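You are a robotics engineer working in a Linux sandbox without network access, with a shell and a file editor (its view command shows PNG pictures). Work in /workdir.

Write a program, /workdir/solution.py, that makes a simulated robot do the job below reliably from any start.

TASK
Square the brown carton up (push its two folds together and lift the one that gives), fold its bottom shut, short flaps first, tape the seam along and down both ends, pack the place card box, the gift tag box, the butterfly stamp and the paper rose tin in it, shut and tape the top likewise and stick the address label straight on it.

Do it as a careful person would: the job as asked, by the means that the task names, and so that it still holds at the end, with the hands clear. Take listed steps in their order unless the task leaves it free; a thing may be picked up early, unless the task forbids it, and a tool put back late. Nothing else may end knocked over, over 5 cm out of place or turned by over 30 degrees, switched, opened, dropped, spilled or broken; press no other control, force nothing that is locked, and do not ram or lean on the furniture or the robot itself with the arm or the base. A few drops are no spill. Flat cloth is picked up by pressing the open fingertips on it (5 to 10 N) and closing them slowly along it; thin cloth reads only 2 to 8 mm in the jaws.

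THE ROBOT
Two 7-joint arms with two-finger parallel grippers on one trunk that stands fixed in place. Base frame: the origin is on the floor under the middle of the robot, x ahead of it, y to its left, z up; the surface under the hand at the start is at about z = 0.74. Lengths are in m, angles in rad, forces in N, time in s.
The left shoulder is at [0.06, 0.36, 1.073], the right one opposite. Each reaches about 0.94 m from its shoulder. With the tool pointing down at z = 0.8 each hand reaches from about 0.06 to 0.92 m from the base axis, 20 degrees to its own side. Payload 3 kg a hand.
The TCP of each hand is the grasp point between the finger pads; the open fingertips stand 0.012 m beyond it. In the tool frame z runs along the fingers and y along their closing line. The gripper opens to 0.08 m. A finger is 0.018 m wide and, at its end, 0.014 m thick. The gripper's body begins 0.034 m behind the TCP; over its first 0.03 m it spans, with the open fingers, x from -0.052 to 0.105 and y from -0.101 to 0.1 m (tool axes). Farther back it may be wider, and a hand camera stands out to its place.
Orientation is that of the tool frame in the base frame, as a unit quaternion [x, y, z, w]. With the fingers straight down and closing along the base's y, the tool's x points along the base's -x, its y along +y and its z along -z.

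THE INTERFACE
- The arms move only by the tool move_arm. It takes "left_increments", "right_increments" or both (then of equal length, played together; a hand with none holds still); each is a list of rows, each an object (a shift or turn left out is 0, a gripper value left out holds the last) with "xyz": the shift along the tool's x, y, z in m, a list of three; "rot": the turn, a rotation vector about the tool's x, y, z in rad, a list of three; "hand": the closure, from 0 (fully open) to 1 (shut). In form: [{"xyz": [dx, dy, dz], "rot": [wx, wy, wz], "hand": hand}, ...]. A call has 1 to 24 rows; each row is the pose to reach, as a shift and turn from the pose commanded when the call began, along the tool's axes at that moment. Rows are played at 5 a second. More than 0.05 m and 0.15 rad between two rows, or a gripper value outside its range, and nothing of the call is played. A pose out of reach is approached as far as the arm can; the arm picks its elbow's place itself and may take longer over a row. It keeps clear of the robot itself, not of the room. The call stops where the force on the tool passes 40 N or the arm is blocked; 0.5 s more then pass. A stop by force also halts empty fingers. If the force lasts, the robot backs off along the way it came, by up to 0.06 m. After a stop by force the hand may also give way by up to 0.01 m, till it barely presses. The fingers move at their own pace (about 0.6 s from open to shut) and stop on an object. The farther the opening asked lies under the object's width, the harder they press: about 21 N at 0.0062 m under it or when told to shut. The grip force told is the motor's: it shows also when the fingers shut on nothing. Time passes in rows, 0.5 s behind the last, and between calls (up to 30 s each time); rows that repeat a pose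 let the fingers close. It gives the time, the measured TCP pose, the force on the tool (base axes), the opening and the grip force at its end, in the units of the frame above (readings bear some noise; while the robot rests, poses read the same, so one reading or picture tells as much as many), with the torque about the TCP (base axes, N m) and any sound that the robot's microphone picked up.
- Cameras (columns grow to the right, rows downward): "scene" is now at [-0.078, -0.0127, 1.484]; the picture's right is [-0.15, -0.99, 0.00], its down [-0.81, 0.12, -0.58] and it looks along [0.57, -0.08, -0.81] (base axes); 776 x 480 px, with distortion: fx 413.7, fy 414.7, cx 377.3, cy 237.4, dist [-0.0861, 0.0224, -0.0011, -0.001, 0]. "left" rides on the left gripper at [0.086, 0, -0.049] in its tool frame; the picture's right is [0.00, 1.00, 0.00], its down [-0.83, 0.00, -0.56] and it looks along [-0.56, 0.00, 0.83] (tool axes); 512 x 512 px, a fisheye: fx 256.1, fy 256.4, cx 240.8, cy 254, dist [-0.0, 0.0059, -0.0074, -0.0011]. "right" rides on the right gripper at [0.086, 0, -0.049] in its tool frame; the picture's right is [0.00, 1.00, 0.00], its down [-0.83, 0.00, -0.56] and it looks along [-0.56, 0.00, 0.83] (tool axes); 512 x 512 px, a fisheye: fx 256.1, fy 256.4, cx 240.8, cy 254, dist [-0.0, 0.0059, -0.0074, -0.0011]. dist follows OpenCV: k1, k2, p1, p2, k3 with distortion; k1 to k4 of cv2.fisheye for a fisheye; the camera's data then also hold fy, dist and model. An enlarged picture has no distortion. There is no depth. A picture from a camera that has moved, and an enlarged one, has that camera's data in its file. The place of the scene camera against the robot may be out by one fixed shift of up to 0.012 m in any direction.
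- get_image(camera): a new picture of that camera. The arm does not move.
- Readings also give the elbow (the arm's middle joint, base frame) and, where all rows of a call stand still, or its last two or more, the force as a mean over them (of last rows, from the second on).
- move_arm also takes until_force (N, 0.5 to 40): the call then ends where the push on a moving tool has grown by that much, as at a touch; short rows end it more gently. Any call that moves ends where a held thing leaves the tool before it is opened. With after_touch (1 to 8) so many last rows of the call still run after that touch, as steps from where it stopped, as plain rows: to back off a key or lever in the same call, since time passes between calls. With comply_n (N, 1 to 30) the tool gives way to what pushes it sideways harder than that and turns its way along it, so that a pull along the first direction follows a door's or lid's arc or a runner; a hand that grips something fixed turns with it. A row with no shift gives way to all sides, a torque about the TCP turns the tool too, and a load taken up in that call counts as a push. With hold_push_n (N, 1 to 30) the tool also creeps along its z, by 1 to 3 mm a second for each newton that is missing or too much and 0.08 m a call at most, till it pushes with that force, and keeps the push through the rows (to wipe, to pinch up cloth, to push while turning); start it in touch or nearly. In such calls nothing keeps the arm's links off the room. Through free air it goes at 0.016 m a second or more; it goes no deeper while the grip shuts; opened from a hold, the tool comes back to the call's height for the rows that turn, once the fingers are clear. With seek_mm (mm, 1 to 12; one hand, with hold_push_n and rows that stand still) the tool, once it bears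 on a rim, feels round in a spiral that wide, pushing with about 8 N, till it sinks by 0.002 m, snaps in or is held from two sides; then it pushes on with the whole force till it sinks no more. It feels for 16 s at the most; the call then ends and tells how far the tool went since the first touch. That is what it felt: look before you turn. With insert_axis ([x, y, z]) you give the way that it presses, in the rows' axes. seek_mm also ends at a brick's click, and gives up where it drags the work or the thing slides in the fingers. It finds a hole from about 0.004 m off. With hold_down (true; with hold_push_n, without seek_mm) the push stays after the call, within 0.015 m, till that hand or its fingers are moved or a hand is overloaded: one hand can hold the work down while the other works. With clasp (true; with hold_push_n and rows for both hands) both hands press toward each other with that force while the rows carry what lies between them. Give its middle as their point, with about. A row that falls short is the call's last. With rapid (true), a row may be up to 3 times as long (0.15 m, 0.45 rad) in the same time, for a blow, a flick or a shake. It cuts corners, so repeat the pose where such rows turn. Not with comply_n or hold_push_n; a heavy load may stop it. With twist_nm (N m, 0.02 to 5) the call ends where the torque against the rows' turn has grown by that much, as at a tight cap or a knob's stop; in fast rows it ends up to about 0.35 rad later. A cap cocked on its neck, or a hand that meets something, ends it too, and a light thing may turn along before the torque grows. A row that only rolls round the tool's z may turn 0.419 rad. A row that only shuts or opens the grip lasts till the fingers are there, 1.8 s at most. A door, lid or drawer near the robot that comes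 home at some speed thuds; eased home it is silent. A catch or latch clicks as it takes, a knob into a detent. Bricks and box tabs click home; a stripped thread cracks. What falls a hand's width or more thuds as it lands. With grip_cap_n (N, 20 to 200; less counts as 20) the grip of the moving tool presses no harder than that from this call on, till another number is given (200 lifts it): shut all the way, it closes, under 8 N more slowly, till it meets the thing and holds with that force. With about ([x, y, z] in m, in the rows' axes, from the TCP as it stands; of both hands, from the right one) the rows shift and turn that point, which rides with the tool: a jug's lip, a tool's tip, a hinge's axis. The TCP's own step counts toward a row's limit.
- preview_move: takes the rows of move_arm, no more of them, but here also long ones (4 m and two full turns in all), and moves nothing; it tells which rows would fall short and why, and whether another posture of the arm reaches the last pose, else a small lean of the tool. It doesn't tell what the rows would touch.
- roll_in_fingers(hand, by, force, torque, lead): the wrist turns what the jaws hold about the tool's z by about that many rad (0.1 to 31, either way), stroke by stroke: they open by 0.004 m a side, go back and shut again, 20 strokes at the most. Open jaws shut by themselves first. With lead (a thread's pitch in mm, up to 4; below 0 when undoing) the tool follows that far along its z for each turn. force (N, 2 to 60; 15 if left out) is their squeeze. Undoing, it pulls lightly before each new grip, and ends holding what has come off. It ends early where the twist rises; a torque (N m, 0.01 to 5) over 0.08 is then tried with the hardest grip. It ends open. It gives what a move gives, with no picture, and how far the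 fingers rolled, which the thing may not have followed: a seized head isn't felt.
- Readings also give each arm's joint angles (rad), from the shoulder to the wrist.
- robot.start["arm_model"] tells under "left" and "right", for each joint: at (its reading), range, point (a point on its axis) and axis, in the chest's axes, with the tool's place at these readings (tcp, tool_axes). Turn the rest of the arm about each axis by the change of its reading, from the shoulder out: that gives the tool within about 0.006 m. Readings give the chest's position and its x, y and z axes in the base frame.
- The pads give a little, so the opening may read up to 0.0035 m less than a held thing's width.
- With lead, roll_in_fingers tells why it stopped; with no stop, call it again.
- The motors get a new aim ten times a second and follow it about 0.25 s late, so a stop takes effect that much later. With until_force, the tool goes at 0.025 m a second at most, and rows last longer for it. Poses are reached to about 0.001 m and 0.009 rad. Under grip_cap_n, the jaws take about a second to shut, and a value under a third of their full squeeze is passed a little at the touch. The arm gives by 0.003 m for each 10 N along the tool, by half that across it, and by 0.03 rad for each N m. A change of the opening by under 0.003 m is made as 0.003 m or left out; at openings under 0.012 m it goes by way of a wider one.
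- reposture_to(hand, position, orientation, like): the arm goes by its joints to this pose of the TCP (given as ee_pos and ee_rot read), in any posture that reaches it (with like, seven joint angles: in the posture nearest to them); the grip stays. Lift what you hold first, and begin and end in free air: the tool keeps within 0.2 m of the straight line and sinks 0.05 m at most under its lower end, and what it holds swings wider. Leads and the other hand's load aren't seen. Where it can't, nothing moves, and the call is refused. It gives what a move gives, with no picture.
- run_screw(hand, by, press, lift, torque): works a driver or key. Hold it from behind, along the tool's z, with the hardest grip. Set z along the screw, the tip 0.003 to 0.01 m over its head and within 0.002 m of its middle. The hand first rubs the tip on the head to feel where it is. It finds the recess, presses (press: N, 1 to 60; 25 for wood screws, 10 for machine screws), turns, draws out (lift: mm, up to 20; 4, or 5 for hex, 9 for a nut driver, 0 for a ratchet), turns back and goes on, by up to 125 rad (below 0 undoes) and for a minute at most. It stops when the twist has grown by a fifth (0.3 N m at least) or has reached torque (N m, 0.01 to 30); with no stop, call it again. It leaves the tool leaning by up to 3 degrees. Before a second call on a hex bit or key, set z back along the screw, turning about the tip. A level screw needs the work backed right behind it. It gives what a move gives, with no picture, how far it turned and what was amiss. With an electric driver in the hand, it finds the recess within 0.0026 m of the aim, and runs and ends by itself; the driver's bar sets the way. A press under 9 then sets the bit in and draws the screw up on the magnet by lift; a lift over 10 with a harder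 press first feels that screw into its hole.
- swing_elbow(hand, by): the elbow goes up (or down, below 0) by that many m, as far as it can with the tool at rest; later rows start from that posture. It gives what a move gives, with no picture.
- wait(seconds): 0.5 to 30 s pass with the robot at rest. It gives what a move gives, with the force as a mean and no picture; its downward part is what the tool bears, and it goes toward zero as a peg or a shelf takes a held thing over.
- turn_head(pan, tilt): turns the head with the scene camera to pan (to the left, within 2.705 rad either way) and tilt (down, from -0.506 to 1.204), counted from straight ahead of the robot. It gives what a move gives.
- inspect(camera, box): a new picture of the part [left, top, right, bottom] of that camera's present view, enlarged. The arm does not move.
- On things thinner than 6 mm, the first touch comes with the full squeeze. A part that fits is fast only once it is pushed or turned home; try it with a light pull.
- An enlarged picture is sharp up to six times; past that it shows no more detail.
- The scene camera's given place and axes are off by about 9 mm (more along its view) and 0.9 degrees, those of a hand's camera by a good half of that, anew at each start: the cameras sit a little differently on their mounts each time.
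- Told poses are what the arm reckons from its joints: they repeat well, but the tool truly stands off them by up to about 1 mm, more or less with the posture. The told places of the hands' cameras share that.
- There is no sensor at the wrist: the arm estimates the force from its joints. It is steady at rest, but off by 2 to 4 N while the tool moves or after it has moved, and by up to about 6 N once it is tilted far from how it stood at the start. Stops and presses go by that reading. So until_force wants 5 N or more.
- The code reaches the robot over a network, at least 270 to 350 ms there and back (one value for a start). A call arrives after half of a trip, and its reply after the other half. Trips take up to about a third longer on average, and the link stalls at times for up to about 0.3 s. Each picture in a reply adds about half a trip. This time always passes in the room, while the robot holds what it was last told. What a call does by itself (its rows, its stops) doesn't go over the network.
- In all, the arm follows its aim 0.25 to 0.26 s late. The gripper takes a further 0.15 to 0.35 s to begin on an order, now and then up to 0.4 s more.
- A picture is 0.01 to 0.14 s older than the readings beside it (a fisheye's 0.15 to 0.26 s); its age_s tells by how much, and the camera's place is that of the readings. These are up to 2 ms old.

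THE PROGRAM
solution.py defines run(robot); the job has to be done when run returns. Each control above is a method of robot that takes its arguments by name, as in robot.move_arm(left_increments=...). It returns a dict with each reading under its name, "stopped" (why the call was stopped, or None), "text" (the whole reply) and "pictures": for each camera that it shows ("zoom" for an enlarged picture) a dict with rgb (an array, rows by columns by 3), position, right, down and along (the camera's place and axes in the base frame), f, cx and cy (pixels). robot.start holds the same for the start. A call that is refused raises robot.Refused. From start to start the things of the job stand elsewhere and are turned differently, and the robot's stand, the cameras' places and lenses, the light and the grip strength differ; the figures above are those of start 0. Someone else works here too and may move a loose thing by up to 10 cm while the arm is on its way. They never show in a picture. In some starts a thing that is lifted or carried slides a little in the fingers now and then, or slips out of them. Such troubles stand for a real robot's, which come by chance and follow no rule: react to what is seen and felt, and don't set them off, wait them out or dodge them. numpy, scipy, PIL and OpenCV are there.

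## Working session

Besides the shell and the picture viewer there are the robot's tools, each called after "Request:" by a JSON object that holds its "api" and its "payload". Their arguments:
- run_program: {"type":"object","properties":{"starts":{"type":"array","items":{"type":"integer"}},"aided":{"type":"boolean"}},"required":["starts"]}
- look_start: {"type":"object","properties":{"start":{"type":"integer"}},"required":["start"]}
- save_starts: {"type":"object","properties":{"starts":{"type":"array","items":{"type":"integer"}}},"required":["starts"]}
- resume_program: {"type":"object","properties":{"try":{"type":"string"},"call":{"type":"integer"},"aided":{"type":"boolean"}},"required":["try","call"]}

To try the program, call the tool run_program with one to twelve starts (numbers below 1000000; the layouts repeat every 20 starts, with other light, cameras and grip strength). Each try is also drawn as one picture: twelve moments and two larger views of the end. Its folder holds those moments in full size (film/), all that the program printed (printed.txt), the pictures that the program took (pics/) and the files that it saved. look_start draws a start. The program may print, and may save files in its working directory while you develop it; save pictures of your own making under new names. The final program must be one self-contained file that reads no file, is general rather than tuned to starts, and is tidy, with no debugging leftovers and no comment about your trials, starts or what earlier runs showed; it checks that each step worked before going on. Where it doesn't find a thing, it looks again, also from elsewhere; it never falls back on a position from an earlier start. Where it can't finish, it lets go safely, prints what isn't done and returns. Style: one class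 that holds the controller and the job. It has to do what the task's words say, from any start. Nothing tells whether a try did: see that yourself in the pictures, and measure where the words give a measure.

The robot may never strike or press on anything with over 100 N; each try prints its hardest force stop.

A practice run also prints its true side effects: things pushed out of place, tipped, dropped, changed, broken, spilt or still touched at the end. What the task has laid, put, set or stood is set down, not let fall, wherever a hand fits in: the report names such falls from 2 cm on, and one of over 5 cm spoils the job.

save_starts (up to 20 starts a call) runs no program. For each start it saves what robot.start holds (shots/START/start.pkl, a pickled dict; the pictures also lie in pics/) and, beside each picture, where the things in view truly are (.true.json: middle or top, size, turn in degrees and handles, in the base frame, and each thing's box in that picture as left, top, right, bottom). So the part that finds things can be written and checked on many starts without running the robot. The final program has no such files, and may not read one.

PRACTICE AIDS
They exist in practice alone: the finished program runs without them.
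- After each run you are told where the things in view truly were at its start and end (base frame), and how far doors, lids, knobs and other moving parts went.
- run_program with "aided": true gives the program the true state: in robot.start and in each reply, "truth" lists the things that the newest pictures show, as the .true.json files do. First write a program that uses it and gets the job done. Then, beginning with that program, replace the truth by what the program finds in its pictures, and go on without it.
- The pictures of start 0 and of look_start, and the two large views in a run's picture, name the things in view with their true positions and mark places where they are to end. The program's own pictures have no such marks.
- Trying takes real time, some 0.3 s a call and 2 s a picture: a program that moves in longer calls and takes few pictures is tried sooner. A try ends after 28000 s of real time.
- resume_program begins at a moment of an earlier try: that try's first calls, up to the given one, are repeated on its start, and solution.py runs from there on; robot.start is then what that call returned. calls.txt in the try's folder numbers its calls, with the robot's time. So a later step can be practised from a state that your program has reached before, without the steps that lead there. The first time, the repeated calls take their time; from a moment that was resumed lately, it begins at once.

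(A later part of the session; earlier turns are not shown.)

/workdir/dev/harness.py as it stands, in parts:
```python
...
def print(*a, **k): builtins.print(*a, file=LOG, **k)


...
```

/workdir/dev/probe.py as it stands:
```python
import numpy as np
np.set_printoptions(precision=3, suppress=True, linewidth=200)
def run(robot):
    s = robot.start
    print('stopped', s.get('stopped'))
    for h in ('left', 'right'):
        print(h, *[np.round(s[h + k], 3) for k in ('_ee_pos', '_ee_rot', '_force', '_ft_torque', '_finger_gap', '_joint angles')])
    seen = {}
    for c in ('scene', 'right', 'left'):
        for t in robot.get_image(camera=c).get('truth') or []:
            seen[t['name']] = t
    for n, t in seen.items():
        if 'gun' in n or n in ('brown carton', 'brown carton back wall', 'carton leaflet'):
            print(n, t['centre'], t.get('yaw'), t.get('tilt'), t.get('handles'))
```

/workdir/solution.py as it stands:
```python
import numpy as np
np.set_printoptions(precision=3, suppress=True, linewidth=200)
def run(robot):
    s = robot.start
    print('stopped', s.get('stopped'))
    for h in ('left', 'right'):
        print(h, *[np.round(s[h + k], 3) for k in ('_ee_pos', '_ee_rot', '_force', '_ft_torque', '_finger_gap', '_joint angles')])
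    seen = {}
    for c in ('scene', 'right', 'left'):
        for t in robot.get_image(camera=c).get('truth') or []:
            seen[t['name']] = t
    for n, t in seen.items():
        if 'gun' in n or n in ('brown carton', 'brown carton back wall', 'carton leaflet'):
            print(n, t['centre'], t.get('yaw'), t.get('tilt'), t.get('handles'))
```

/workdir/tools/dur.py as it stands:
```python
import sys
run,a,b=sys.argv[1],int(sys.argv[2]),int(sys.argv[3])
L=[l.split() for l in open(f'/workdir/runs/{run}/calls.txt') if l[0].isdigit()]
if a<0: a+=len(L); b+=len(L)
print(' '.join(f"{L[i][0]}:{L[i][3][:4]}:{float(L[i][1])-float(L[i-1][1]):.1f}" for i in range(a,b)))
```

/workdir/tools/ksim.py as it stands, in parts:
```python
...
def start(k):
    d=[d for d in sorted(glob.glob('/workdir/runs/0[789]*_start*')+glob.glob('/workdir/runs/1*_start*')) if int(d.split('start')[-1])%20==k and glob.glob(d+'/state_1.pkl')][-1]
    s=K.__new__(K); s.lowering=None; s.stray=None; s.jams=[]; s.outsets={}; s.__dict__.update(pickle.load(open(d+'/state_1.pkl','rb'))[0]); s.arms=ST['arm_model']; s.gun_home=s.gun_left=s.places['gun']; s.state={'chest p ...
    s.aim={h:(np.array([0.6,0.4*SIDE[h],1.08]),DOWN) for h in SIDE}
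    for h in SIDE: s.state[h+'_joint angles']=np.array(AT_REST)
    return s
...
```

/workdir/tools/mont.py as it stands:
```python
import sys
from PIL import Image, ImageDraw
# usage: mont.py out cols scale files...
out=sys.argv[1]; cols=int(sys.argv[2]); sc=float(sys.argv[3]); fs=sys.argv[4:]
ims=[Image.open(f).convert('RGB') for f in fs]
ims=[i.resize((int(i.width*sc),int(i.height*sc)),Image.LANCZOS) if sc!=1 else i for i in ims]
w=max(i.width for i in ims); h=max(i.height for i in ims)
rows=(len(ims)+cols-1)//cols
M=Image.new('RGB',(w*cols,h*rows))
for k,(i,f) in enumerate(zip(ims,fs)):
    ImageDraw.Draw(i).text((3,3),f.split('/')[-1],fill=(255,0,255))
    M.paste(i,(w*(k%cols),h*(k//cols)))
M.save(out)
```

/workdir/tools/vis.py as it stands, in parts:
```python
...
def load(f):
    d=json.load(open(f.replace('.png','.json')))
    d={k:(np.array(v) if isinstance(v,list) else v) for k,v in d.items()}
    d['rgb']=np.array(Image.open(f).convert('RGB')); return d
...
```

```bash
cd /workdir; python3 - <<'EOF'
import glob,re
n=0
for d in sorted(glob.glob('runs/*_start*')):
    r=int(d[5:8])
    if r<78: continue
    for f in glob.glob(d+'/**/log.txt',recursive=True):
        T=open(f).read()
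        full='== 14' in T or 'FAILED' in T
        n+= ('== 1 ' in T and '== 12' in T)
        for l in T.split('\n'):
            if 'MOVED' in l and not re.search('find_stray|fallen|lay_flat|overlook|retrieve',l): print(d[5:], re.sub(r"[\[\]',]",'',l).split('err')[0][2:], re.sub(r"[\[\]',]",'',l).split()[-3:], 'FAILED' in T)
print(n)
EOF
python3 tools/dur.py 135_start326 1 613 | tr ' ' '\n' | awk -F: '{printf "%s:%s:%s ", $1,substr($2,1,1),$3}' | fold -w 220 | tail -22 | cut -c1-220 | head -0; ls runs/135_start326/pics | grep png | tr '\n' ' '
```

```text
079_start20 #317 MOVED gift tag box -32.9 -46.2   0.8  ['pack', '<genexpr>', 'grasp'] True
079_start20 #535 MOVED gun -93.4 -29.5  12.4  ['attempt', 'tidy_gun', 'find'] True
079_start20 #567 MOVED laid label -126.9 -198.5   40.5  ['attempt', 'smooth_label', 'find'] True
079_start20 #585 MOVED laid label -102.3  -48.1  -22.   ['attempt', 'smooth_label', 'find'] True
079_start24 #535 MOVED laid label -110.   187.6   44.4  ['attempt', 'smooth_label', 'find'] True
079_start24 #552 MOVED laid label -106.3    5.7   35.   ['attempt', 'smooth_label', 'find'] True
080_start37 #294 MOVED gift tag box -17.3  71.9   1.1  ['pack', '<genexpr>', 'grasp'] False
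081_start45 #282 MOVED place card box -18.2  24.9  -1.2  ['pack', '<genexpr>', 'grasp'] False
081_start48 #310 MOVED paper rose tin 24.7 91.8  0.   ['pack', '<genexpr>', 'grasp'] False
081_start50 #449 MOVED carton -46.7 -22.9 -12.   ['turn_on', 'approach', 'find'] True
081_start53 #98 MOVED carton -25.6   9.7  -8.9  ['fold_flaps', 'fold_short_flaps', 'approach'] False
081_start53 #101 MOVED carton -25.6  10.   -9.   ['fold_short_flaps', 'approach', 'find'] False
081_start54 #292 MOVED carton   4.3 -26.7   0.3  ['<lambda>', 'pack', 'approach'] False
081_start54 #295 MOVED carton   4.3 -26.6   0.3  ['pack', 'approach', 'find'] False
091_start101 #307 MOVED butterfly stamp -30.9  68.5  -2.2  ['pack', '<genexpr>', 'grasp'] False
091_start102 #331 MOVED paper rose tin -53.2  40.6   0.   ['pack', '<genexpr>', 'grasp'] False
091_start103 #68 MOVED carton -10.4  37.3 -14.2  ['fold_flaps', 'fold_long_flaps', 'approach'] False
091_start103 #73 MOVED carton -10.7  37.6 -14.6  ['fold_long_flaps', 'approach', 'find'] False
091_start103 #283 MOVED place card box 29.1  7.4  2.9  ['pack', '<genexpr>', 'grasp'] False
091_start106 #68 MOVED carton -13.2  34.5 -15.4  ['fold_flaps', 'fold_long_flaps', 'approach'] False
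091_start106 #73 MOVED carton -12.5  34.5 -15.1  ['fold_long_flaps', 'approach', 'find'] False
091_start108 #287 MOVED gift tag box -83.2  19.8  -0.3  ['pack', '<genexpr>', 'grasp'] False
092_start119 #304 MOVED place card box 30.7 17.9  2.   ['pack', '<genexpr>', 'grasp'] False
093_start125 #297 MOVED place card box -18.2  23.7  -1.   ['pack', '<genexpr>', 'grasp'] False
095_start140 #68 MOVED butterfly stamp 33.9 23.5  0.   ['EXTRA', '<genexpr>', 'grasp'] False
096_start160 #213 MOVED carton 17.8 17.2  6.4  ['EXTRA', 'hold_shut', 'approach'] False
096_start160 #217 MOVED carton 17.8 16.9  6.4  ['hold_shut', 'approach', 'find'] False
096_start165 #262 MOVED carton -53.4  31.7 -22.3  ['EXTRA', 'hold_shut', 'approach'] False
096_start165 #266 MOVED carton -53.7  31.7 -22.2  ['hold_shut', 'approach', 'find'] False
108_start223 #485 MOVED carton 25.9 24.7  6.2  ['attempt', '<lambda>', 'hold_shut'] False
109_start227 #487 MOVED paper rose tin 54.4 31.9  0.   ['pack', 'take', 'grasp'] False
117_start252 #131 MOVED tipped gun  32.  -50.   -0.4  ['topple_gun', 'drag', 'sight'] False
123_start236 #55 MOVED flat carton   4.3 -66.9  -0.7  ['square_up', 'reach_folds', 'approach'] False
123_start236 #60 MOVED flat carton  40.2 -68.3  -0.8  ['reach_folds', 'approach', 'find'] False
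123_start236 #77 MOVED flat carton -42.8   8.3   1.4  ['reach_folds', 'slide_flat', 'find'] False
123_start249 #54 MOVED flat carton  21.9 -22.2   0.8  ['square_up', 'reach_folds', 'approach'] False
123_start249 #59 MOVED flat carton  22.8 -22.2   0.5  ['reach_folds', 'approach', 'find'] False
124_start247 #232 MOVED flat carton  82.6 127.  -11.4  ['run', 'EXTRA', 'find'] False
125_start236 #60 MOVED flat carton  -2.7 -62.7  -2.   ['square_up', 'flatten', 'find'] False
125_start240 #88 MOVED flat carton  0.9 29.1  0.7  ['square_up', 'flatten', 'find'] False
80
000_left.png 000_right.png 000_scene.png 008_scene.png 009_left.png 010_right.png 013_left.png 014_left.png 015_right.png 016_right.png 019_right.png 024_scene.png 025_scene.png 031_zoom.png 067_zoom.png 073_zoom.png 084_zoom.png 089_zoom.png 140_zoom.png 144_zoom.png 159_zoom.png 162_zoom.png 172_zoom.png 182_zoom.png 185_right.png 190_zoom.png 193_zoom.png 196_right.png 199_right.png 208_right.png 211_right.png 248_right.png 252_zoom.png 255_zoom.png 267_zoom.png 270_zoom.png 282_zoom.png 285_right.png 290_zoom.png 293_zoom.png 296_right.png 299_right.png 336_right.png 340_zoom.png 343_zoom.png 357_zoom.png 361_zoom.png 375_zoom.png 378_zoom.png 387_zoom.png 389_left.png 392_left.png 397_zoom.png 405_left.png 408_left.png 413_zoom.png 420_left.png 424_left.png 429_zoom.png 436_left.png 439_left.png 444_zoom.png 452_zoom.png 461_zoom.png 472_zoom.png 474_right.png 479_zoom.png 482_zoom.png 485_right.png 488_right.png 525_right.png 529_zoom.png 531_zoom.png 544_zoom.png 546_zoom.png 558_zoom.png 560_right.png 566_zoom.png 569_zoom.png 573_right.png 576_right.png 612_right.png 616_zoom.png 617_zoom.png 619_right.png 622_right.png 629_zoom.png 632_right.png 639_zoom.png 641_zoom.png 657_zoom.png 673_zoom.png 674_zoom.png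 
```

View /workdir/runs/135_start326/film.png

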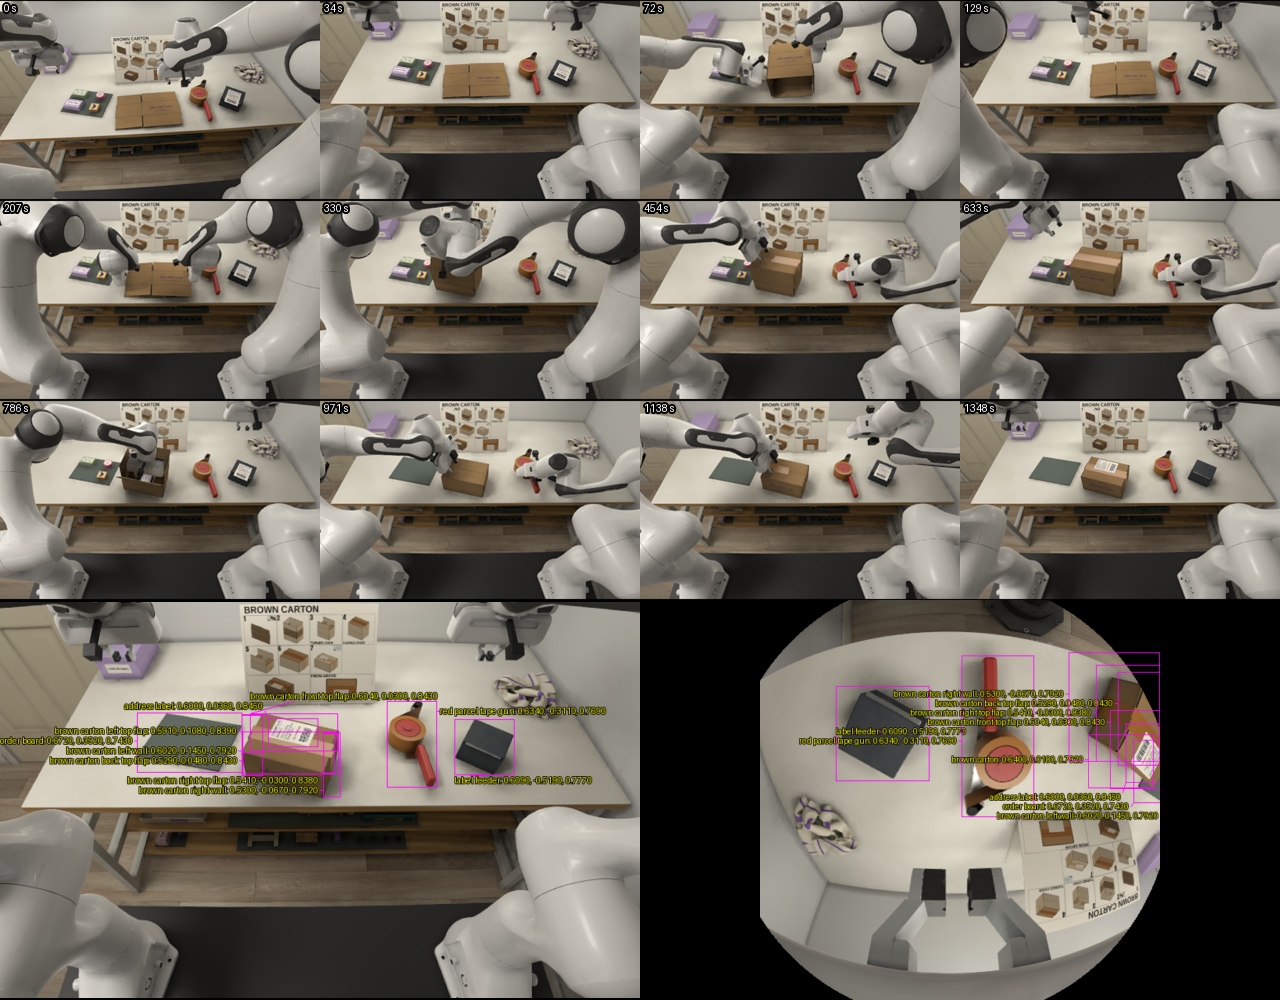

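```bash
cd /workdir; python3 tools/dur.py 135_start326 20 66 | fold -w 200; python3 tools/dur.py 135_start312 20 62 | fold -w 200;  python3 tools/dur.py 135_start311 20 50 | fold -w 200
```

```text
21:repo:8.2 22:repo:5.1 23:move:3.2 24:insp:0.3 25:move:1.4 26:move:1.6 27:move:1.7 28:move:1.8 29:move:2.8 30:move:2.0 31:move:1.3 32:move:2.8 33:move:1.5 34:move:1.8 35:move:1.9 36:move:3.0 37:repo:
2.5 38:repo:4.7 39:move:1.1 40:repo:6.4 41:move:1.9 42:move:5.6 43:move:5.6 44:move:5.0 45:move:2.0 46:move:3.8 47:repo:7.1 48:move:1.1 49:insp:0.3 50:repo:7.0 51:repo:4.6 52:move:2.3 53:insp:0.4 54:m
ove:1.9 55:move:1.5 56:move:2.4 57:move:1.4 58:move:3.0 59:repo:4.8 60:repo:4.4 61:move:1.1 62:insp:0.3 63:repo:6.5 64:repo:5.7 65:move:2.4 66:insp:0.3
21:repo:7.7 22:repo:6.6 23:move:2.4 24:insp:0.5 25:move:2.1 26:move:1.5 27:move:3.5 28:move:1.5 29:move:3.1 30:repo:3.9 31:repo:6.1 32:move:1.0 33:insp:0.4 34:repo:5.6 35:repo:6.2 36:move:2.7 37:insp:
0.3 38:move:1.5 39:move:1.7 40:move:1.7 41:move:1.9 42:move:3.0 43:move:2.1 44:move:1.4 45:move:3.0 46:move:1.8 47:move:1.9 48:move:1.9 49:move:3.9 50:repo:5.0 51:repo:6.0 52:move:1.0 53:repo:6.2 54:m
ove:2.0 55:move:5.8 56:move:5.6 57:move:5.1 58:move:2.2 59:move:3.8 60:repo:6.1 61:move:1.9 62:insp:0.4
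21:repo:8.0 22:repo:4.4 23:move:2.4 24:insp:0.3 25:move:2.1 26:move:1.4 27:move:5.1 28:move:1.4 29:move:3.1 30:repo:4.6 31:repo:4.5 32:move:1.1 33:insp:0.3 34:repo:6.0 35:repo:6.5 36:move:2.5 37:insp:
0.4 38:move:1.6 39:move:1.6 40:move:1.7 41:move:1.9 42:move:2.8 43:move:2.2 44:move:1.2 45:move:2.9 46:move:2.0 47:move:1.8 48:move:3.3 49:move:3.8 50:move:1.7
```

```bash
cd /workdir; cat > dev/probe2.py <<'EOF'
import numpy as np
from scipy.spatial.transform import Rotation
np.set_printoptions(precision=3, suppress=True, linewidth=200)
def show(s):
    print(s.get('stopped'), *[np.round(s[h + k], 4) for h in ('left', 'right') for k in ('_ee_pos', '_force')], np.round(s['left_ft_torque'], 2))
def run(robot):
    s = robot.start; show(s); print(s['left_ee_rot'], s['left_joint angles'])
    for c in ('scene', 'left'): robot.get_image(camera=c)
    robot.inspect(camera='scene', box=[200, 150, 500, 370])
    R = Rotation.from_quat(s['left_ee_rot'])
    for k in range(7):
        r = robot.move_arm(left_increments=[{'xyz': R.inv().apply([0, 0.004, 0.0004]).tolist()}]); show(r)
        if k in (3, 5): robot.inspect(camera='scene', box=[200, 150, 500, 370])
EOF
cp dev/probe2.py solution.py
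```

```text
(no output)
```

Request:
{"api": "resume_program", "payload": {"try": "135_start326", "call": 32, "aided": false}}

```text
start 326: the program ran to its end; ended at 76 s after 12 calls; force stops 0; side effects: carton right is still touched; carton back is still touched; picture: runs/137_start326/film.png
truly, at the start (base frame, m): brown carton middle [0.59, 0.062, 0.742], turned -88.0 degrees; place card box middle [0.641, 0.423, 0.762], turned -14.0 degrees; brown carton inside top [0.545, 0.06, 0.818], turned -88.0 degrees; gift tag box middle [0.733, 0.404, 0.76], turned -14.0 degrees; butterfly stamp middle [0.61, 0.295, 0.759], turned -9.0 degrees; paper rose tin middle [0.701, 0.273, 0.762], turned -14.0 degrees; address label middle [0.587, -0.504, 0.815], turned -124.0 degrees; brown carton back bottom flap middle [0.505, -0.091, 0.751], turned to 0.0 degrees (shut 90.0, open 0.0); brown carton back wall middle [0.594, -0.088, 0.751], turned to 178.0 degrees (shut 90.0, open 0.0); brown carton back top flap middle [0.683, -0.086, 0.751], turned to 0.0 degrees (shut 90.0, open 0.0); red parcel tape gun middle [0.623, -0.334, 0.769], turned -1.0 degrees; brown carton front bottom flap middle [0.501, 0.059, 0.742], turned to 0.0 degrees (shut 90.0, open 0.0); brown carton left bottom flap middle [0.504, 0.094, 0.748], turned to 0.0 degrees (shut 90.0, open 0.0); brown carton left wall middle [0.589, 0.097, 0.748], turned to 2.0 degrees (shut 90.0, open 0.0); brown carton front top flap middle [0.679, 0.064, 0.742], turned to 0.0 degrees (shut 90.0, open 0.0); order board middle [0.672, 0.352, 0.743], turned -14.0 degrees
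truly, at the end (base frame, m): brown carton middle [0.59, 0.0, 0.742], turned -89.0 degrees; place card box middle [0.641, 0.423, 0.762], turned -14.0 degrees; brown carton inside top [0.545, -0.001, 0.818], turned -89.0 degrees; butterfly stamp middle [0.61, 0.295, 0.759], turned -9.0 degrees; address label middle [0.587, -0.504, 0.815], turned -124.0 degrees; brown carton left wall middle [0.588, 0.12, 0.818], turned to 96.4 degrees (shut 90.0, open 0.0); brown carton right wall middle [0.592, -0.103, 0.818], turned to 96.4 degrees (shut 90.0, open 0.0); brown carton left top flap middle [0.673, 0.122, 0.818], turned to -0.0 degrees (shut 90.0, open 0.0); brown carton left bottom flap middle [0.503, 0.119, 0.818], turned to -0.0 degrees (shut 90.0, open 0.0); brown carton back wall middle [0.59, 0.017, 0.894], turned to 83.6 degrees (shut 90.0, open 0.0); brown carton right top flap middle [0.677, -0.102, 0.818], turned to 0.0 degrees (shut 90.0, open 0.0); brown carton right bottom flap middle [0.507, -0.105, 0.818], turned to 0.0 degrees (shut 90.0, open 0.0); brown carton back top flap middle [0.678, 0.018, 0.894], turned to 0.0 degrees (shut 90.0, open 0.0); brown carton back bottom flap middle [0.501, 0.015, 0.894], turned to 0.0 degrees (shut 90.0, open 0.0); brown carton front top flap middle [0.679, 0.002, 0.742], turned to 0.0 degrees (shut 90.0, open 0.0); brown carton front bottom flap middle [0.501, -0.002, 0.742], turned to 0.0 degrees (shut 90.0, open 0.0)
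truly, parts that move: brown carton back bottom flap turns from 90 (shut) to 0 (open) degrees: 0 at the start, 0 to 0 on the way, 0 at the end; brown carton back wall turns from 90 (shut) to 0 (open) degrees: 178 at the start, 77.5 to 178 on the way, 83.6 at the end; brown carton back top flap turns from 90 (shut) to 0 (open) degrees: 0 at the start, 0 to 0 on the way, 0 at the end; brown carton front bottom flap turns from 90 (shut) to 0 (open) degrees: 0 at the start, 0 to 0 on the way, 0 at the end; brown carton left bottom flap turns from 90 (shut) to 0 (open) degrees: 0 at the start, 0 to 0 on the way, -0 at the end; brown carton left wall turns from 90 (shut) to 0 (open) degrees: 2 at the start, 2 to 102.5 on the way, 96.4 at the end; brown carton front top flap turns from 90 (shut) to 0 (open) degrees: 0 at the start, 0 to 0 on the way, 0 at the end; brown carton left top flap turns from 90 (shut) to 0 (open) degrees: 0 at the start, 0 to 0 on the way, -0 at the end
None [0.588 0.13  0.775] [ 0.6  1.6 -4.2] [ 0.593 -0.102  0.905] [-0.7 -0.6  4.5] [-0.1   0.41  0.16]
[0.602, -0.592, 0.384, 0.374] [-0.855, 1.239, 1.023, 2.133, 0.454, 0.37, 0.937]
None [0.587 0.133 0.774] [ 2.  -0.1 -3.3] [ 0.593 -0.102  0.905] [-0.3  0.4  3.9] [-0.23  0.22  0.1 ]
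None [0.587 0.137 0.774] [-0.3 -1.4 -3.1] [ 0.593 -0.102  0.905] [-1.9  0.9  3.3] [-0.26  0.12  0.27]
None [0.587 0.141 0.775] [-0.3 -1.8 -0.6] [ 0.593 -0.102  0.905] [-1.3  0.8  2.4] [0.2  0.17 0.36]
None [0.587 0.145 0.776] [ 0.5 -0.9 -2.1] [ 0.593 -0.102  0.905] [-1.5  0.7  2.7] [-0.09  0.14  0.19]
None [0.587 0.149 0.776] [ 1.6  0.9 -0.5] [ 0.593 -0.102  0.905] [-1.5  1.   2.8] [ 0.03  0.22 -0.1 ]
None [0.587 0.153 0.777] [ 0.9 -1.2 -2.6] [ 0.593 -0.102  0.905] [-1.4  0.9  2.6] [-0.05  0.2   0.2 ]
None [0.587 0.157 0.777] [ 1.8 -2.  -1.3] [ 0.593 -0.102  0.905] [-1.5  1.   2.8] [0.15 0.2  0.12]
```

```bash
cd /workdir; P=$(ls -d runs/137*)/pics; ls $P | grep png | tail -5; python3 tools/mont.py /tmp/m.png 2 1 $(ls $P/*.png | tail -4)
```

```text
044_scene.png
045_left.png
046_zoom.png
052_zoom.png
055_zoom.png
```

View /tmp/m.png

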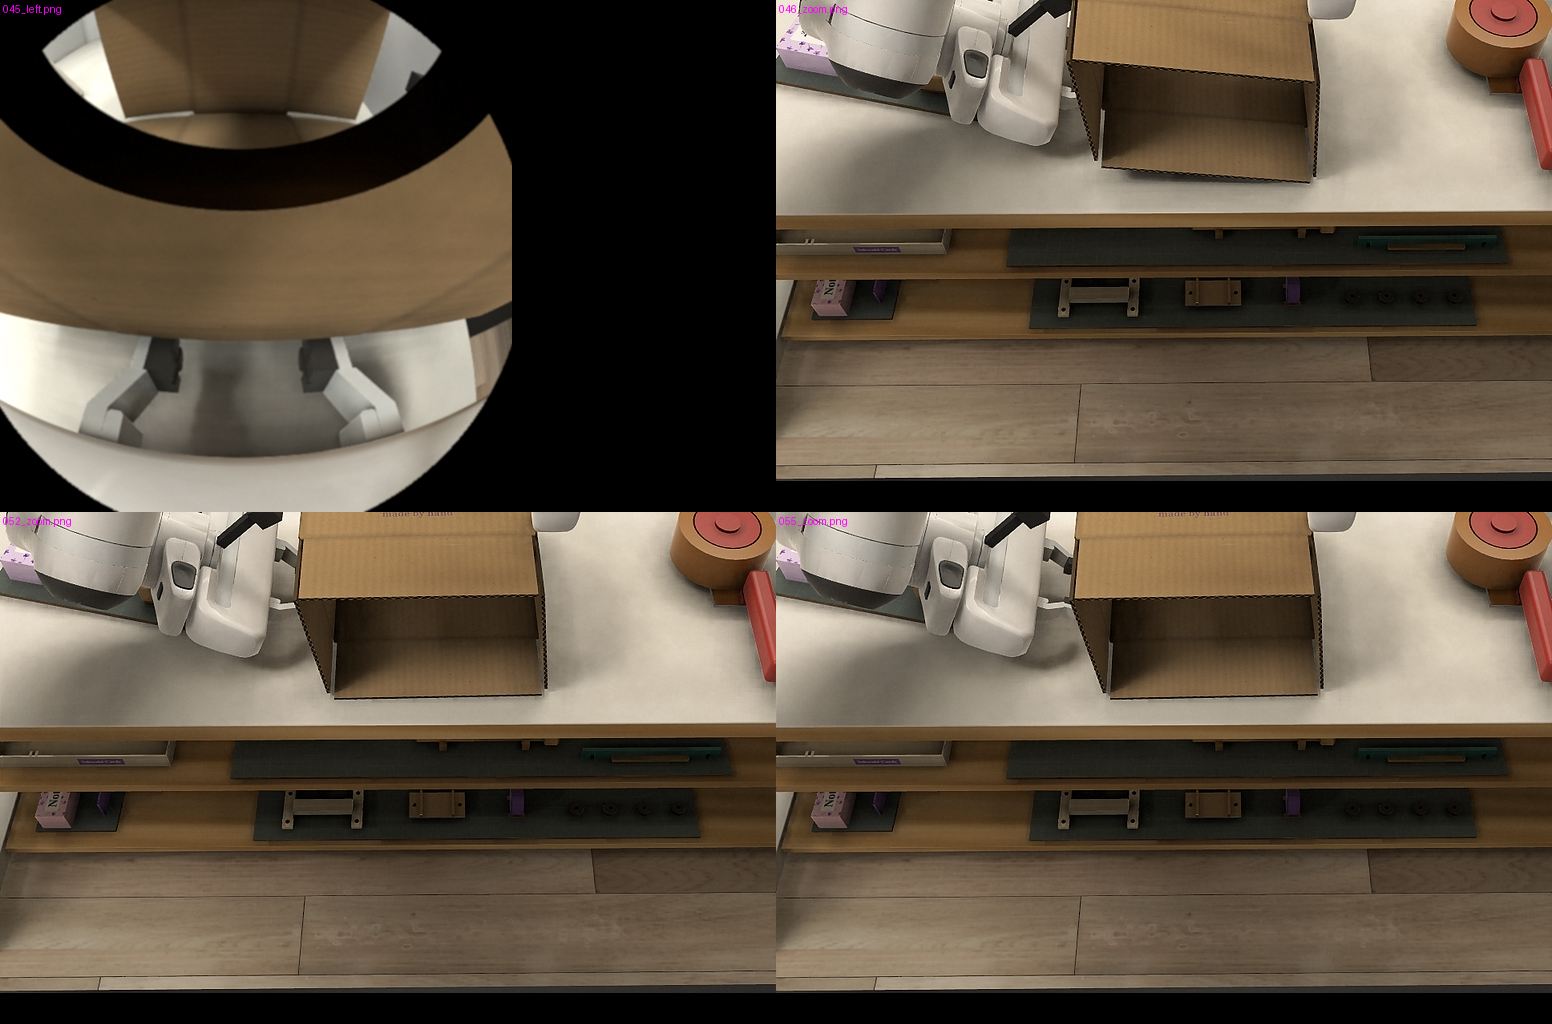

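```bash
cd /workdir; cat > dev/probe2.py <<'EOF'
import numpy as np
from scipy.spatial.transform import Rotation
np.set_printoptions(precision=3, suppress=True, linewidth=200)
def show(s):
    print(s.get('stopped'), *[np.round(s[h + k], 4) for h in ('left', 'right') for k in ('_ee_pos', '_force')], np.round(s['left_ft_torque'], 2), s['left_joint angles'])
def run(robot):
    s = robot.start; show(s)
    R = Rotation.from_quat(s['left_ee_rot'])
    r = robot.move_arm(left_increments=[{'xyz': R.inv().apply(np.array([-0.0007, 0.02, 0.002]) * k / 6).tolist()} for k in range(1, 7)]); show(r); print(r['text'][:600])
EOF
cp dev/probe2.py solution.py; python3 -c "
import pickle; print(pickle.load(open('shots/0/start.pkl','rb'))['arm_model']['left']['range'])"
```

```text
[[-2.86234, 2.86234], [-1.72788, 1.72788], [-2.86234, 2.86234], [0.10472, 3.03687], [-2.86234, 2.86234], [-0.57596, 3.12414], [-3.64774, 2.07694]]
```

Request:
{"api": "resume_program", "payload": {"try": "135_start326", "call": 32, "aided": false}}

```text
start 326: the program ran to its end; ended at 68 s after 1 calls; force stops 1, the hardest at 40 N; side effects: carton right is still touched; carton back is still touched; carton left is still touched; picture: runs/138_start326/film.png
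truly, at the start (base frame, m): brown carton middle [0.59, 0.062, 0.742], turned -88.0 degrees; place card box middle [0.641, 0.423, 0.762], turned -14.0 degrees; brown carton inside top [0.545, 0.06, 0.818], turned -88.0 degrees; gift tag box middle [0.733, 0.404, 0.76], turned -14.0 degrees; butterfly stamp middle [0.61, 0.295, 0.759], turned -9.0 degrees; paper rose tin middle [0.701, 0.273, 0.762], turned -14.0 degrees; address label middle [0.587, -0.504, 0.815], turned -124.0 degrees; brown carton back bottom flap middle [0.505, -0.091, 0.751], turned to 0.0 degrees (shut 90.0, open 0.0); brown carton back wall middle [0.594, -0.088, 0.751], turned to 178.0 degrees (shut 90.0, open 0.0); brown carton back top flap middle [0.683, -0.086, 0.751], turned to 0.0 degrees (shut 90.0, open 0.0); red parcel tape gun middle [0.623, -0.334, 0.769], turned -1.0 degrees; brown carton front bottom flap middle [0.501, 0.059, 0.742], turned to 0.0 degrees (shut 90.0, open 0.0); brown carton left bottom flap middle [0.504, 0.094, 0.748], turned to 0.0 degrees (shut 90.0, open 0.0); brown carton left wall middle [0.589, 0.097, 0.748], turned to 2.0 degrees (shut 90.0, open 0.0); brown carton front top flap middle [0.679, 0.064, 0.742], turned to 0.0 degrees (shut 90.0, open 0.0); order board middle [0.672, 0.352, 0.743], turned -14.0 degrees
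truly, at the end (base frame, m): brown carton middle [0.59, 0.006, 0.742], turned -89.0 degrees; place card box middle [0.641, 0.423, 0.762], turned -14.0 degrees; brown carton inside top [0.545, 0.005, 0.818], turned -89.0 degrees; butterfly stamp middle [0.61, 0.295, 0.759], turned -9.0 degrees; paper rose tin middle [0.701, 0.273, 0.762], turned -14.0 degrees; address label middle [0.587, -0.504, 0.815], turned -124.0 degrees; brown carton left wall middle [0.587, 0.123, 0.818], turned to 94.0 degrees (shut 90.0, open 0.0); brown carton right wall middle [0.591, -0.1, 0.819], turned to 94.0 degrees (shut 90.0, open 0.0); brown carton left bottom flap middle [0.503, 0.122, 0.818], turned to -0.0 degrees (shut 90.0, open 0.0); brown carton left top flap middle [0.672, 0.125, 0.818], turned to -0.0 degrees (shut 90.0, open 0.0); brown carton back wall middle [0.589, 0.017, 0.895], turned to 86.0 degrees (shut 90.0, open 0.0); brown carton right bottom flap middle [0.507, -0.102, 0.818], turned to -0.0 degrees (shut 90.0, open 0.0); brown carton back top flap middle [0.678, 0.019, 0.895], turned to 0.0 degrees (shut 90.0, open 0.0); brown carton back bottom flap middle [0.501, 0.015, 0.895], turned to 0.0 degrees (shut 90.0, open 0.0); brown carton front bottom flap middle [0.501, 0.005, 0.742], turned to 0.0 degrees (shut 90.0, open 0.0); order board middle [0.672, 0.352, 0.743], turned -14.0 degrees
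truly, parts that move: brown carton back bottom flap turns from 90 (shut) to 0 (open) degrees: 0 at the start, 0 to 0 on the way, 0 at the end; brown carton back wall turns from 90 (shut) to 0 (open) degrees: 178 at the start, 77.6 to 178 on the way, 86 at the end; brown carton back top flap turns from 90 (shut) to 0 (open) degrees: 0 at the start, 0 to 0 on the way, 0 at the end; brown carton front bottom flap turns from 90 (shut) to 0 (open) degrees: 0 at the start, 0 to 0 on the way, 0 at the end; brown carton left bottom flap turns from 90 (shut) to 0 (open) degrees: 0 at the start, 0 to 0 on the way, -0 at the end; brown carton left wall turns from 90 (shut) to 0 (open) degrees: 2 at the start, 2 to 102.4 on the way, 94 at the end; brown carton front top flap turns from 90 (shut) to 0 (open) degrees: 0 at the start, 0 to 0 on the way, 0 at the end; brown carton right wall turns from 90 (shut) to 0 (open) degrees: 102.4 at the start, 94 to 102.4 on the way, 94 at the end
None [0.588 0.13  0.775] [ 0.6  1.6 -4.2] [ 0.593 -0.102  0.905] [-0.7 -0.6  4.5] [-0.1   0.41  0.16] [-0.855, 1.239, 1.023, 2.133, 0.454, 0.37, 0.937]
stopped in row 4 (left hand): the force on the tool passed its limit at 40 N (the readings are from after the stop); the commanded pose is now the measured one [0.587 0.137 0.774] [-0.3  0.7 -2. ] [ 0.593 -0.102  0.905] [-2.2  0.  -0.4] [-0.1   0.27  0.08] [-0.869, 1.232, 1.021, 2.14, 0.454, 0.38, 0.934]
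time_s: 68.1
left_ee_pos: [0.5871, 0.1371, 0.7745]
left_ee_rot: [0.602, -0.592, 0.384, 0.374]
left_force: [-0.3, 0.7, -2.0]
left_ft_torque: [-0.1, 0.27, 0.08]
left_finger_gap: 0.0481
left_gripper_force: 0.1
left_joint angles: [-0.869, 1.232, 1.021, 2.14, 0.454, 0.38, 0.934]
left_elbow: [0.3151, 0.5531, 1.1371]
right_ee_pos: [0.5925, -0.102, 0.9053]
right_ee_rot: [0.701, 0.713, 0.002, -0.002]
right_force: [-2.2, 0.0, -0.4]
right_ft_torque: [0.05, -0.22, -0.08]
right_finger_gap: 0.0481
right_gripper_force: 0.0
right_joint angles: [0.639, 0.353, -0.194, 2.061, 0.106, 0.735, 1.93]
right_elbow: [0.
```

```bash
cd /workdir; cp dev/probe.py solution.py
```

```text
(no output)
```

Request:
{"api": "resume_program", "payload": {"try": "135_start326", "call": 33, "aided": true}}

```text
start 326: the program ran to its end; ended at 70 s after 3 calls; force stops 1, the hardest at 40 N; side effects: carton right is still touched; carton back is still touched; carton left is still touched; picture: runs/139_start326/film.png
truly, at the start (base frame, m): brown carton middle [0.59, 0.062, 0.742], turned -88.0 degrees; place card box middle [0.641, 0.423, 0.762], turned -14.0 degrees; brown carton inside top [0.545, 0.06, 0.818], turned -88.0 degrees; gift tag box middle [0.733, 0.404, 0.76], turned -14.0 degrees; butterfly stamp middle [0.61, 0.295, 0.759], turned -9.0 degrees; paper rose tin middle [0.701, 0.273, 0.762], turned -14.0 degrees; address label middle [0.587, -0.504, 0.815], turned -124.0 degrees; brown carton back bottom flap middle [0.505, -0.091, 0.751], turned to 0.0 degrees (shut 90.0, open 0.0); brown carton back wall middle [0.594, -0.088, 0.751], turned to 178.0 degrees (shut 90.0, open 0.0); brown carton back top flap middle [0.683, -0.086, 0.751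], turned to 0.0 degrees (shut 90.0, open 0.0); red parcel tape gun middle [0.623, -0.334, 0.769], turned -1.0 degrees; brown carton front bottom flap middle [0.501, 0.059, 0.742], turned to 0.0 degrees (shut 90.0, open 0.0); brown carton left bottom flap middle [0.504, 0.094, 0.748], turned to 0.0 degrees (shut 90.0, open 0.0); brown carton left wall middle [0.589, 0.097, 0.748], turned to 2.0 degrees (shut 90.0, open 0.0); brown carton front top flap middle [0.679, 0.064, 0.742], turned to 0.0 degrees (shut 90.0, open 0.0); order board middle [0.672, 0.352, 0.743], turned -14.0 degrees
truly, at the end (base frame, m): brown carton middle [0.59, 0.006, 0.742], turned -89.0 degrees; place card box middle [0.641, 0.423, 0.762], turned -14.0 degrees; butterfly stamp middle [0.61, 0.295, 0.759], turned -9.0 degrees; paper rose tin middle [0.701, 0.273, 0.762], turned -14.0 degrees; address label middle [0.587, -0.504, 0.815], turned -124.0 degrees; brown carton left wall middle [0.587, 0.123, 0.818], turned to 94.0 degrees (shut 90.0, open 0.0); brown carton right wall middle [0.592, -0.1, 0.819], turned to 94.0 degrees (shut 90.0, open 0.0); brown carton left bottom flap middle [0.503, 0.122, 0.818], turned to -0.0 degrees (shut 90.0, open 0.0); brown carton left top flap middle [0.672, 0.125, 0.818], turned to -0.0 degrees (shut 90.0, open 0.0); brown carton back wall middle [0.589, 0.017, 0.895], turned to 86.0 degrees (shut 90.0, open 0.0); brown carton right top flap middle [0.677, -0.099, 0.818], turned to -0.0 degrees (shut 90.0, open 0.0); brown carton right bottom flap middle [0.507, -0.102, 0.818], turned to -0.0 degrees (shut 90.0, open 0.0); brown carton back top flap middle [0.678, 0.019, 0.895], turned to 0.0 degrees (shut 90.0, open 0.0); brown carton back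 bottom flap middle [0.501, 0.015, 0.895], turned to 0.0 degrees (shut 90.0, open 0.0); brown carton front bottom flap middle [0.501, 0.005, 0.742], turned to 0.0 degrees (shut 90.0, open 0.0); order board middle [0.672, 0.352, 0.743], turned -14.0 degrees
truly, parts that move: brown carton back bottom flap turns from 90 (shut) to 0 (open) degrees: 0 at the start, 0 to 0 on the way, 0 at the end; brown carton back wall turns from 90 (shut) to 0 (open) degrees: 178 at the start, 77.6 to 178 on the way, 86 at the end; brown carton back top flap turns from 90 (shut) to 0 (open) degrees: 0 at the start, 0 to 0 on the way, 0 at the end; brown carton front bottom flap turns from 90 (shut) to 0 (open) degrees: 0 at the start, 0 to 0 on the way, 0 at the end; brown carton left bottom flap turns from 90 (shut) to 0 (open) degrees: 0 at the start, 0 to 0 on the way, -0 at the end; brown carton left wall turns from 90 (shut) to 0 (open) degrees: 2 at the start, 2 to 102.4 on the way, 94 at the end; brown carton front top flap turns from 90 (shut) to 0 (open) degrees: 0 at the start, 0 to 0 on the way, 0 at the end; brown carton right wall turns from 90 (shut) to 0 (open) degrees: 102.4 at the start, 94 to 102.4 on the way, 94 at the end
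stopped stopped in row 4 (left hand): the force on the tool passed its limit at 40 N (the readings are from after the stop); the commanded pose is now the measured one
left [0.587 0.137 0.775] [ 0.602 -0.592  0.384  0.374] [-0.3  0.7 -2. ] [-0.1   0.27  0.08] 0.048 [-0.869  1.232  1.021  2.14   0.454  0.38   0.934]
right [ 0.592 -0.102  0.905] [ 0.701  0.713  0.002 -0.002] [-2.2  0.  -0.4] [ 0.05 -0.22 -0.08] 0.048 [ 0.639  0.353 -0.194  2.061  0.106  0.735  1.93 ]
brown carton [0.59, 0.006, 0.742] -89.0 0 None
brown carton back wall [0.589, 0.017, 0.895] None None None
```

```bash
cd /workdir; python3 - <<'EOF'
import glob,re,pickle,numpy as np
np.set_printoptions(precision=2,suppress=True,linewidth=200)
for d in sorted(glob.glob('runs/*_start*')):
    r=int(d[5:8])
    if r<78: continue
    for f in glob.glob(d+'/**/log.txt',recursive=True):
        T=open(f).read().split('\n')
        looks=sorted((int(re.findall(r'_(\d+)\.pkl',p)[0]),p) for p in glob.glob(d+'/**/look_fallen_gun_*.pkl',recursive=True))
        for i,l in enumerate(T):
            if 'gun slipped' in l and 'letting' not in l:
                call=pos=None
                for m in T[max(0,i-6):i]:
                    if m.startswith('TROUBLE at'): call=int(m.split()[3]); st=re.sub(r"[\[\]',]|:\d+",'',m).split()[6:]
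                    if m.startswith('TROUBLE right'): pos=np.array(re.findall(r'\[(.*?)\]',m)[0].split(),float)
                nxt=[p for c,p in looks if call and call<c<call+25]
                if not nxt or pos is None or pos[2]<0.86: continue
                p,places,truth,*_=pickle.load(open(nxt[0],'rb')); t=truth.get('red parcel tape gun'); e=places['table edge'][0]
                print(d[5:], 'tcp x-edge %.2f z %.2f'%(pos[0]-e,pos[2]-.74), 'site-edge %.2f'%(places['site'][0]-e), 'landed dx,dy',np.array(t['centre'][:2])-pos[:2], 'x-edge %.2f z %.2f'%(t['centre'][0]-e,t['centre'][2]), 'yaw',t['yaw'], [s for s in st if s not in('<lambda>','move','check_loads','tape_half')][-2:])
EOF
```

```text
(no output)
```

```bash
cd /workdir; ls runs/096_start160 runs/112_start245 | head -40; find runs -name 'look_fallen*' | wc -l; grep -n -A8 -m2 "TROUBLE at" runs/112_start245/log.txt | cut -c1-220; cat dev/x38.py | head -40; grep -l "EXTRA" -r dev/*.py | xargs grep -l "stray" 
```

```text
runs/096_start160:
calls.txt
film
film.png
joints.pkl
log.txt
look_find_stray_135.pkl
look_find_stray_189.pkl
look_find_stray_252.pkl
look_find_stray_304.pkl
look_find_stray_351.pkl
pics
printed.txt
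solution.py
state_1.pkl
state_2.pkl
state_3.pkl
state_4.pkl
state_d0.pkl
state_d1.pkl
state_d2.pkl
state_d3.pkl
state_d4.pkl

runs/112_start245:
calls.txt
film
film.png
joints.pkl
log.txt
look_find_stray_124.pkl
look_find_stray_162.pkl
look_find_stray_203.pkl
look_find_stray_241.pkl
look_find_stray_279.pkl
look_find_stray_294.pkl
look_find_stray_308.pkl
pics
printed.txt
solution.py
30
7:TROUBLE at call 115 t 270 ['grip:378', 'move:352', 'check_loads:372']
8-TROUBLE left [0.458 0.117 0.933] [-1.7  0.2 12.8] [-1.19  1.1   1.55  2.48 -0.96  0.85 -0.77]
9-TROUBLE right [ 0.498 -0.196  0.94 ] [ 0.3 -1.1 -0.4] [-1.42  1.05  1.62  2.6  -1.54  0.81 -2.06]
10-Trouble: the gun slipped out of the right hand.
11-LIES #123 [ 0.559 -0.184  0.769] h [ 0.47  -0.217  0.769] yaw 10.0 tilt 0 [0.74, 0.798]
12-AFTER True #126 [ 0.559 -0.184  0.769] h [ 0.47  -0.217  0.769] yaw 10.0 tilt 0 [0.74, 0.798]
13-  #151 INHAND gun [ 24. -17.  27. -54.  -0. -25.] tilt 0 gap 0.0221 EXTRA
14-DROP 1 row 8 of 14 [ 0.415 -0.213  1.085]
15:TROUBLE at call 153 t 343 ['grip:378', 'move:352', 'check_loads:372']
16-TROUBLE left [0.457 0.117 0.933] [-2.  -0.2 12.7] [-1.19  1.11  1.55  2.49 -0.98  0.85 -0.75]
17-TROUBLE right [ 0.415 -0.213  1.085] [-0.1 -0.4  0.8] [-1.48  1.34  1.88  2.37 -0.42  1.44 -2.42]
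18-Trouble: the gun slipped out of the right hand.
19-LIES #161 [ 0.33  -0.269  0.769] h [ 0.249 -0.318  0.769] yaw 21.0 tilt 0 [0.74, 0.798]
20-  #164 STRAIN sight right 7.86 -> 2.62 (best 1.34) [-2.4  0.7  2.7  2.6 -0.3  1.5  0.1]
21-AFTER True #177 [ 0.56  -0.174  0.769] h [ 0.472 -0.208  0.769] yaw 11.0 tilt 0 [0.74, 0.798]
22-  #192 INHAND gun [ 25. -18.  28. -52.  -0. -24.] tilt 0 gap 0.0221 EXTRA
23-DROP 2 row 2 of 14 [ 0.49  -0.204  0.961]


def EXTRA(s):
    s.look('scene'); s.find('carton'); print(s.places['carton'], s.err('carton'))
    s.stray = 'gun'; s.places['gun'] = np.array([0.55, -0.05, TABLE, 0])
    print(s.attempt(lambda: None)); s.look('scene'); t = s.truth['red parcel tape gun']; print('END', s.places['gun'], s.gun_home, t['centre'], t['tilt'], t['yaw']); s.find('carton')
dev/x31.py
dev/x32.py
dev/x33.py
dev/x37.py
dev/x38.py
```

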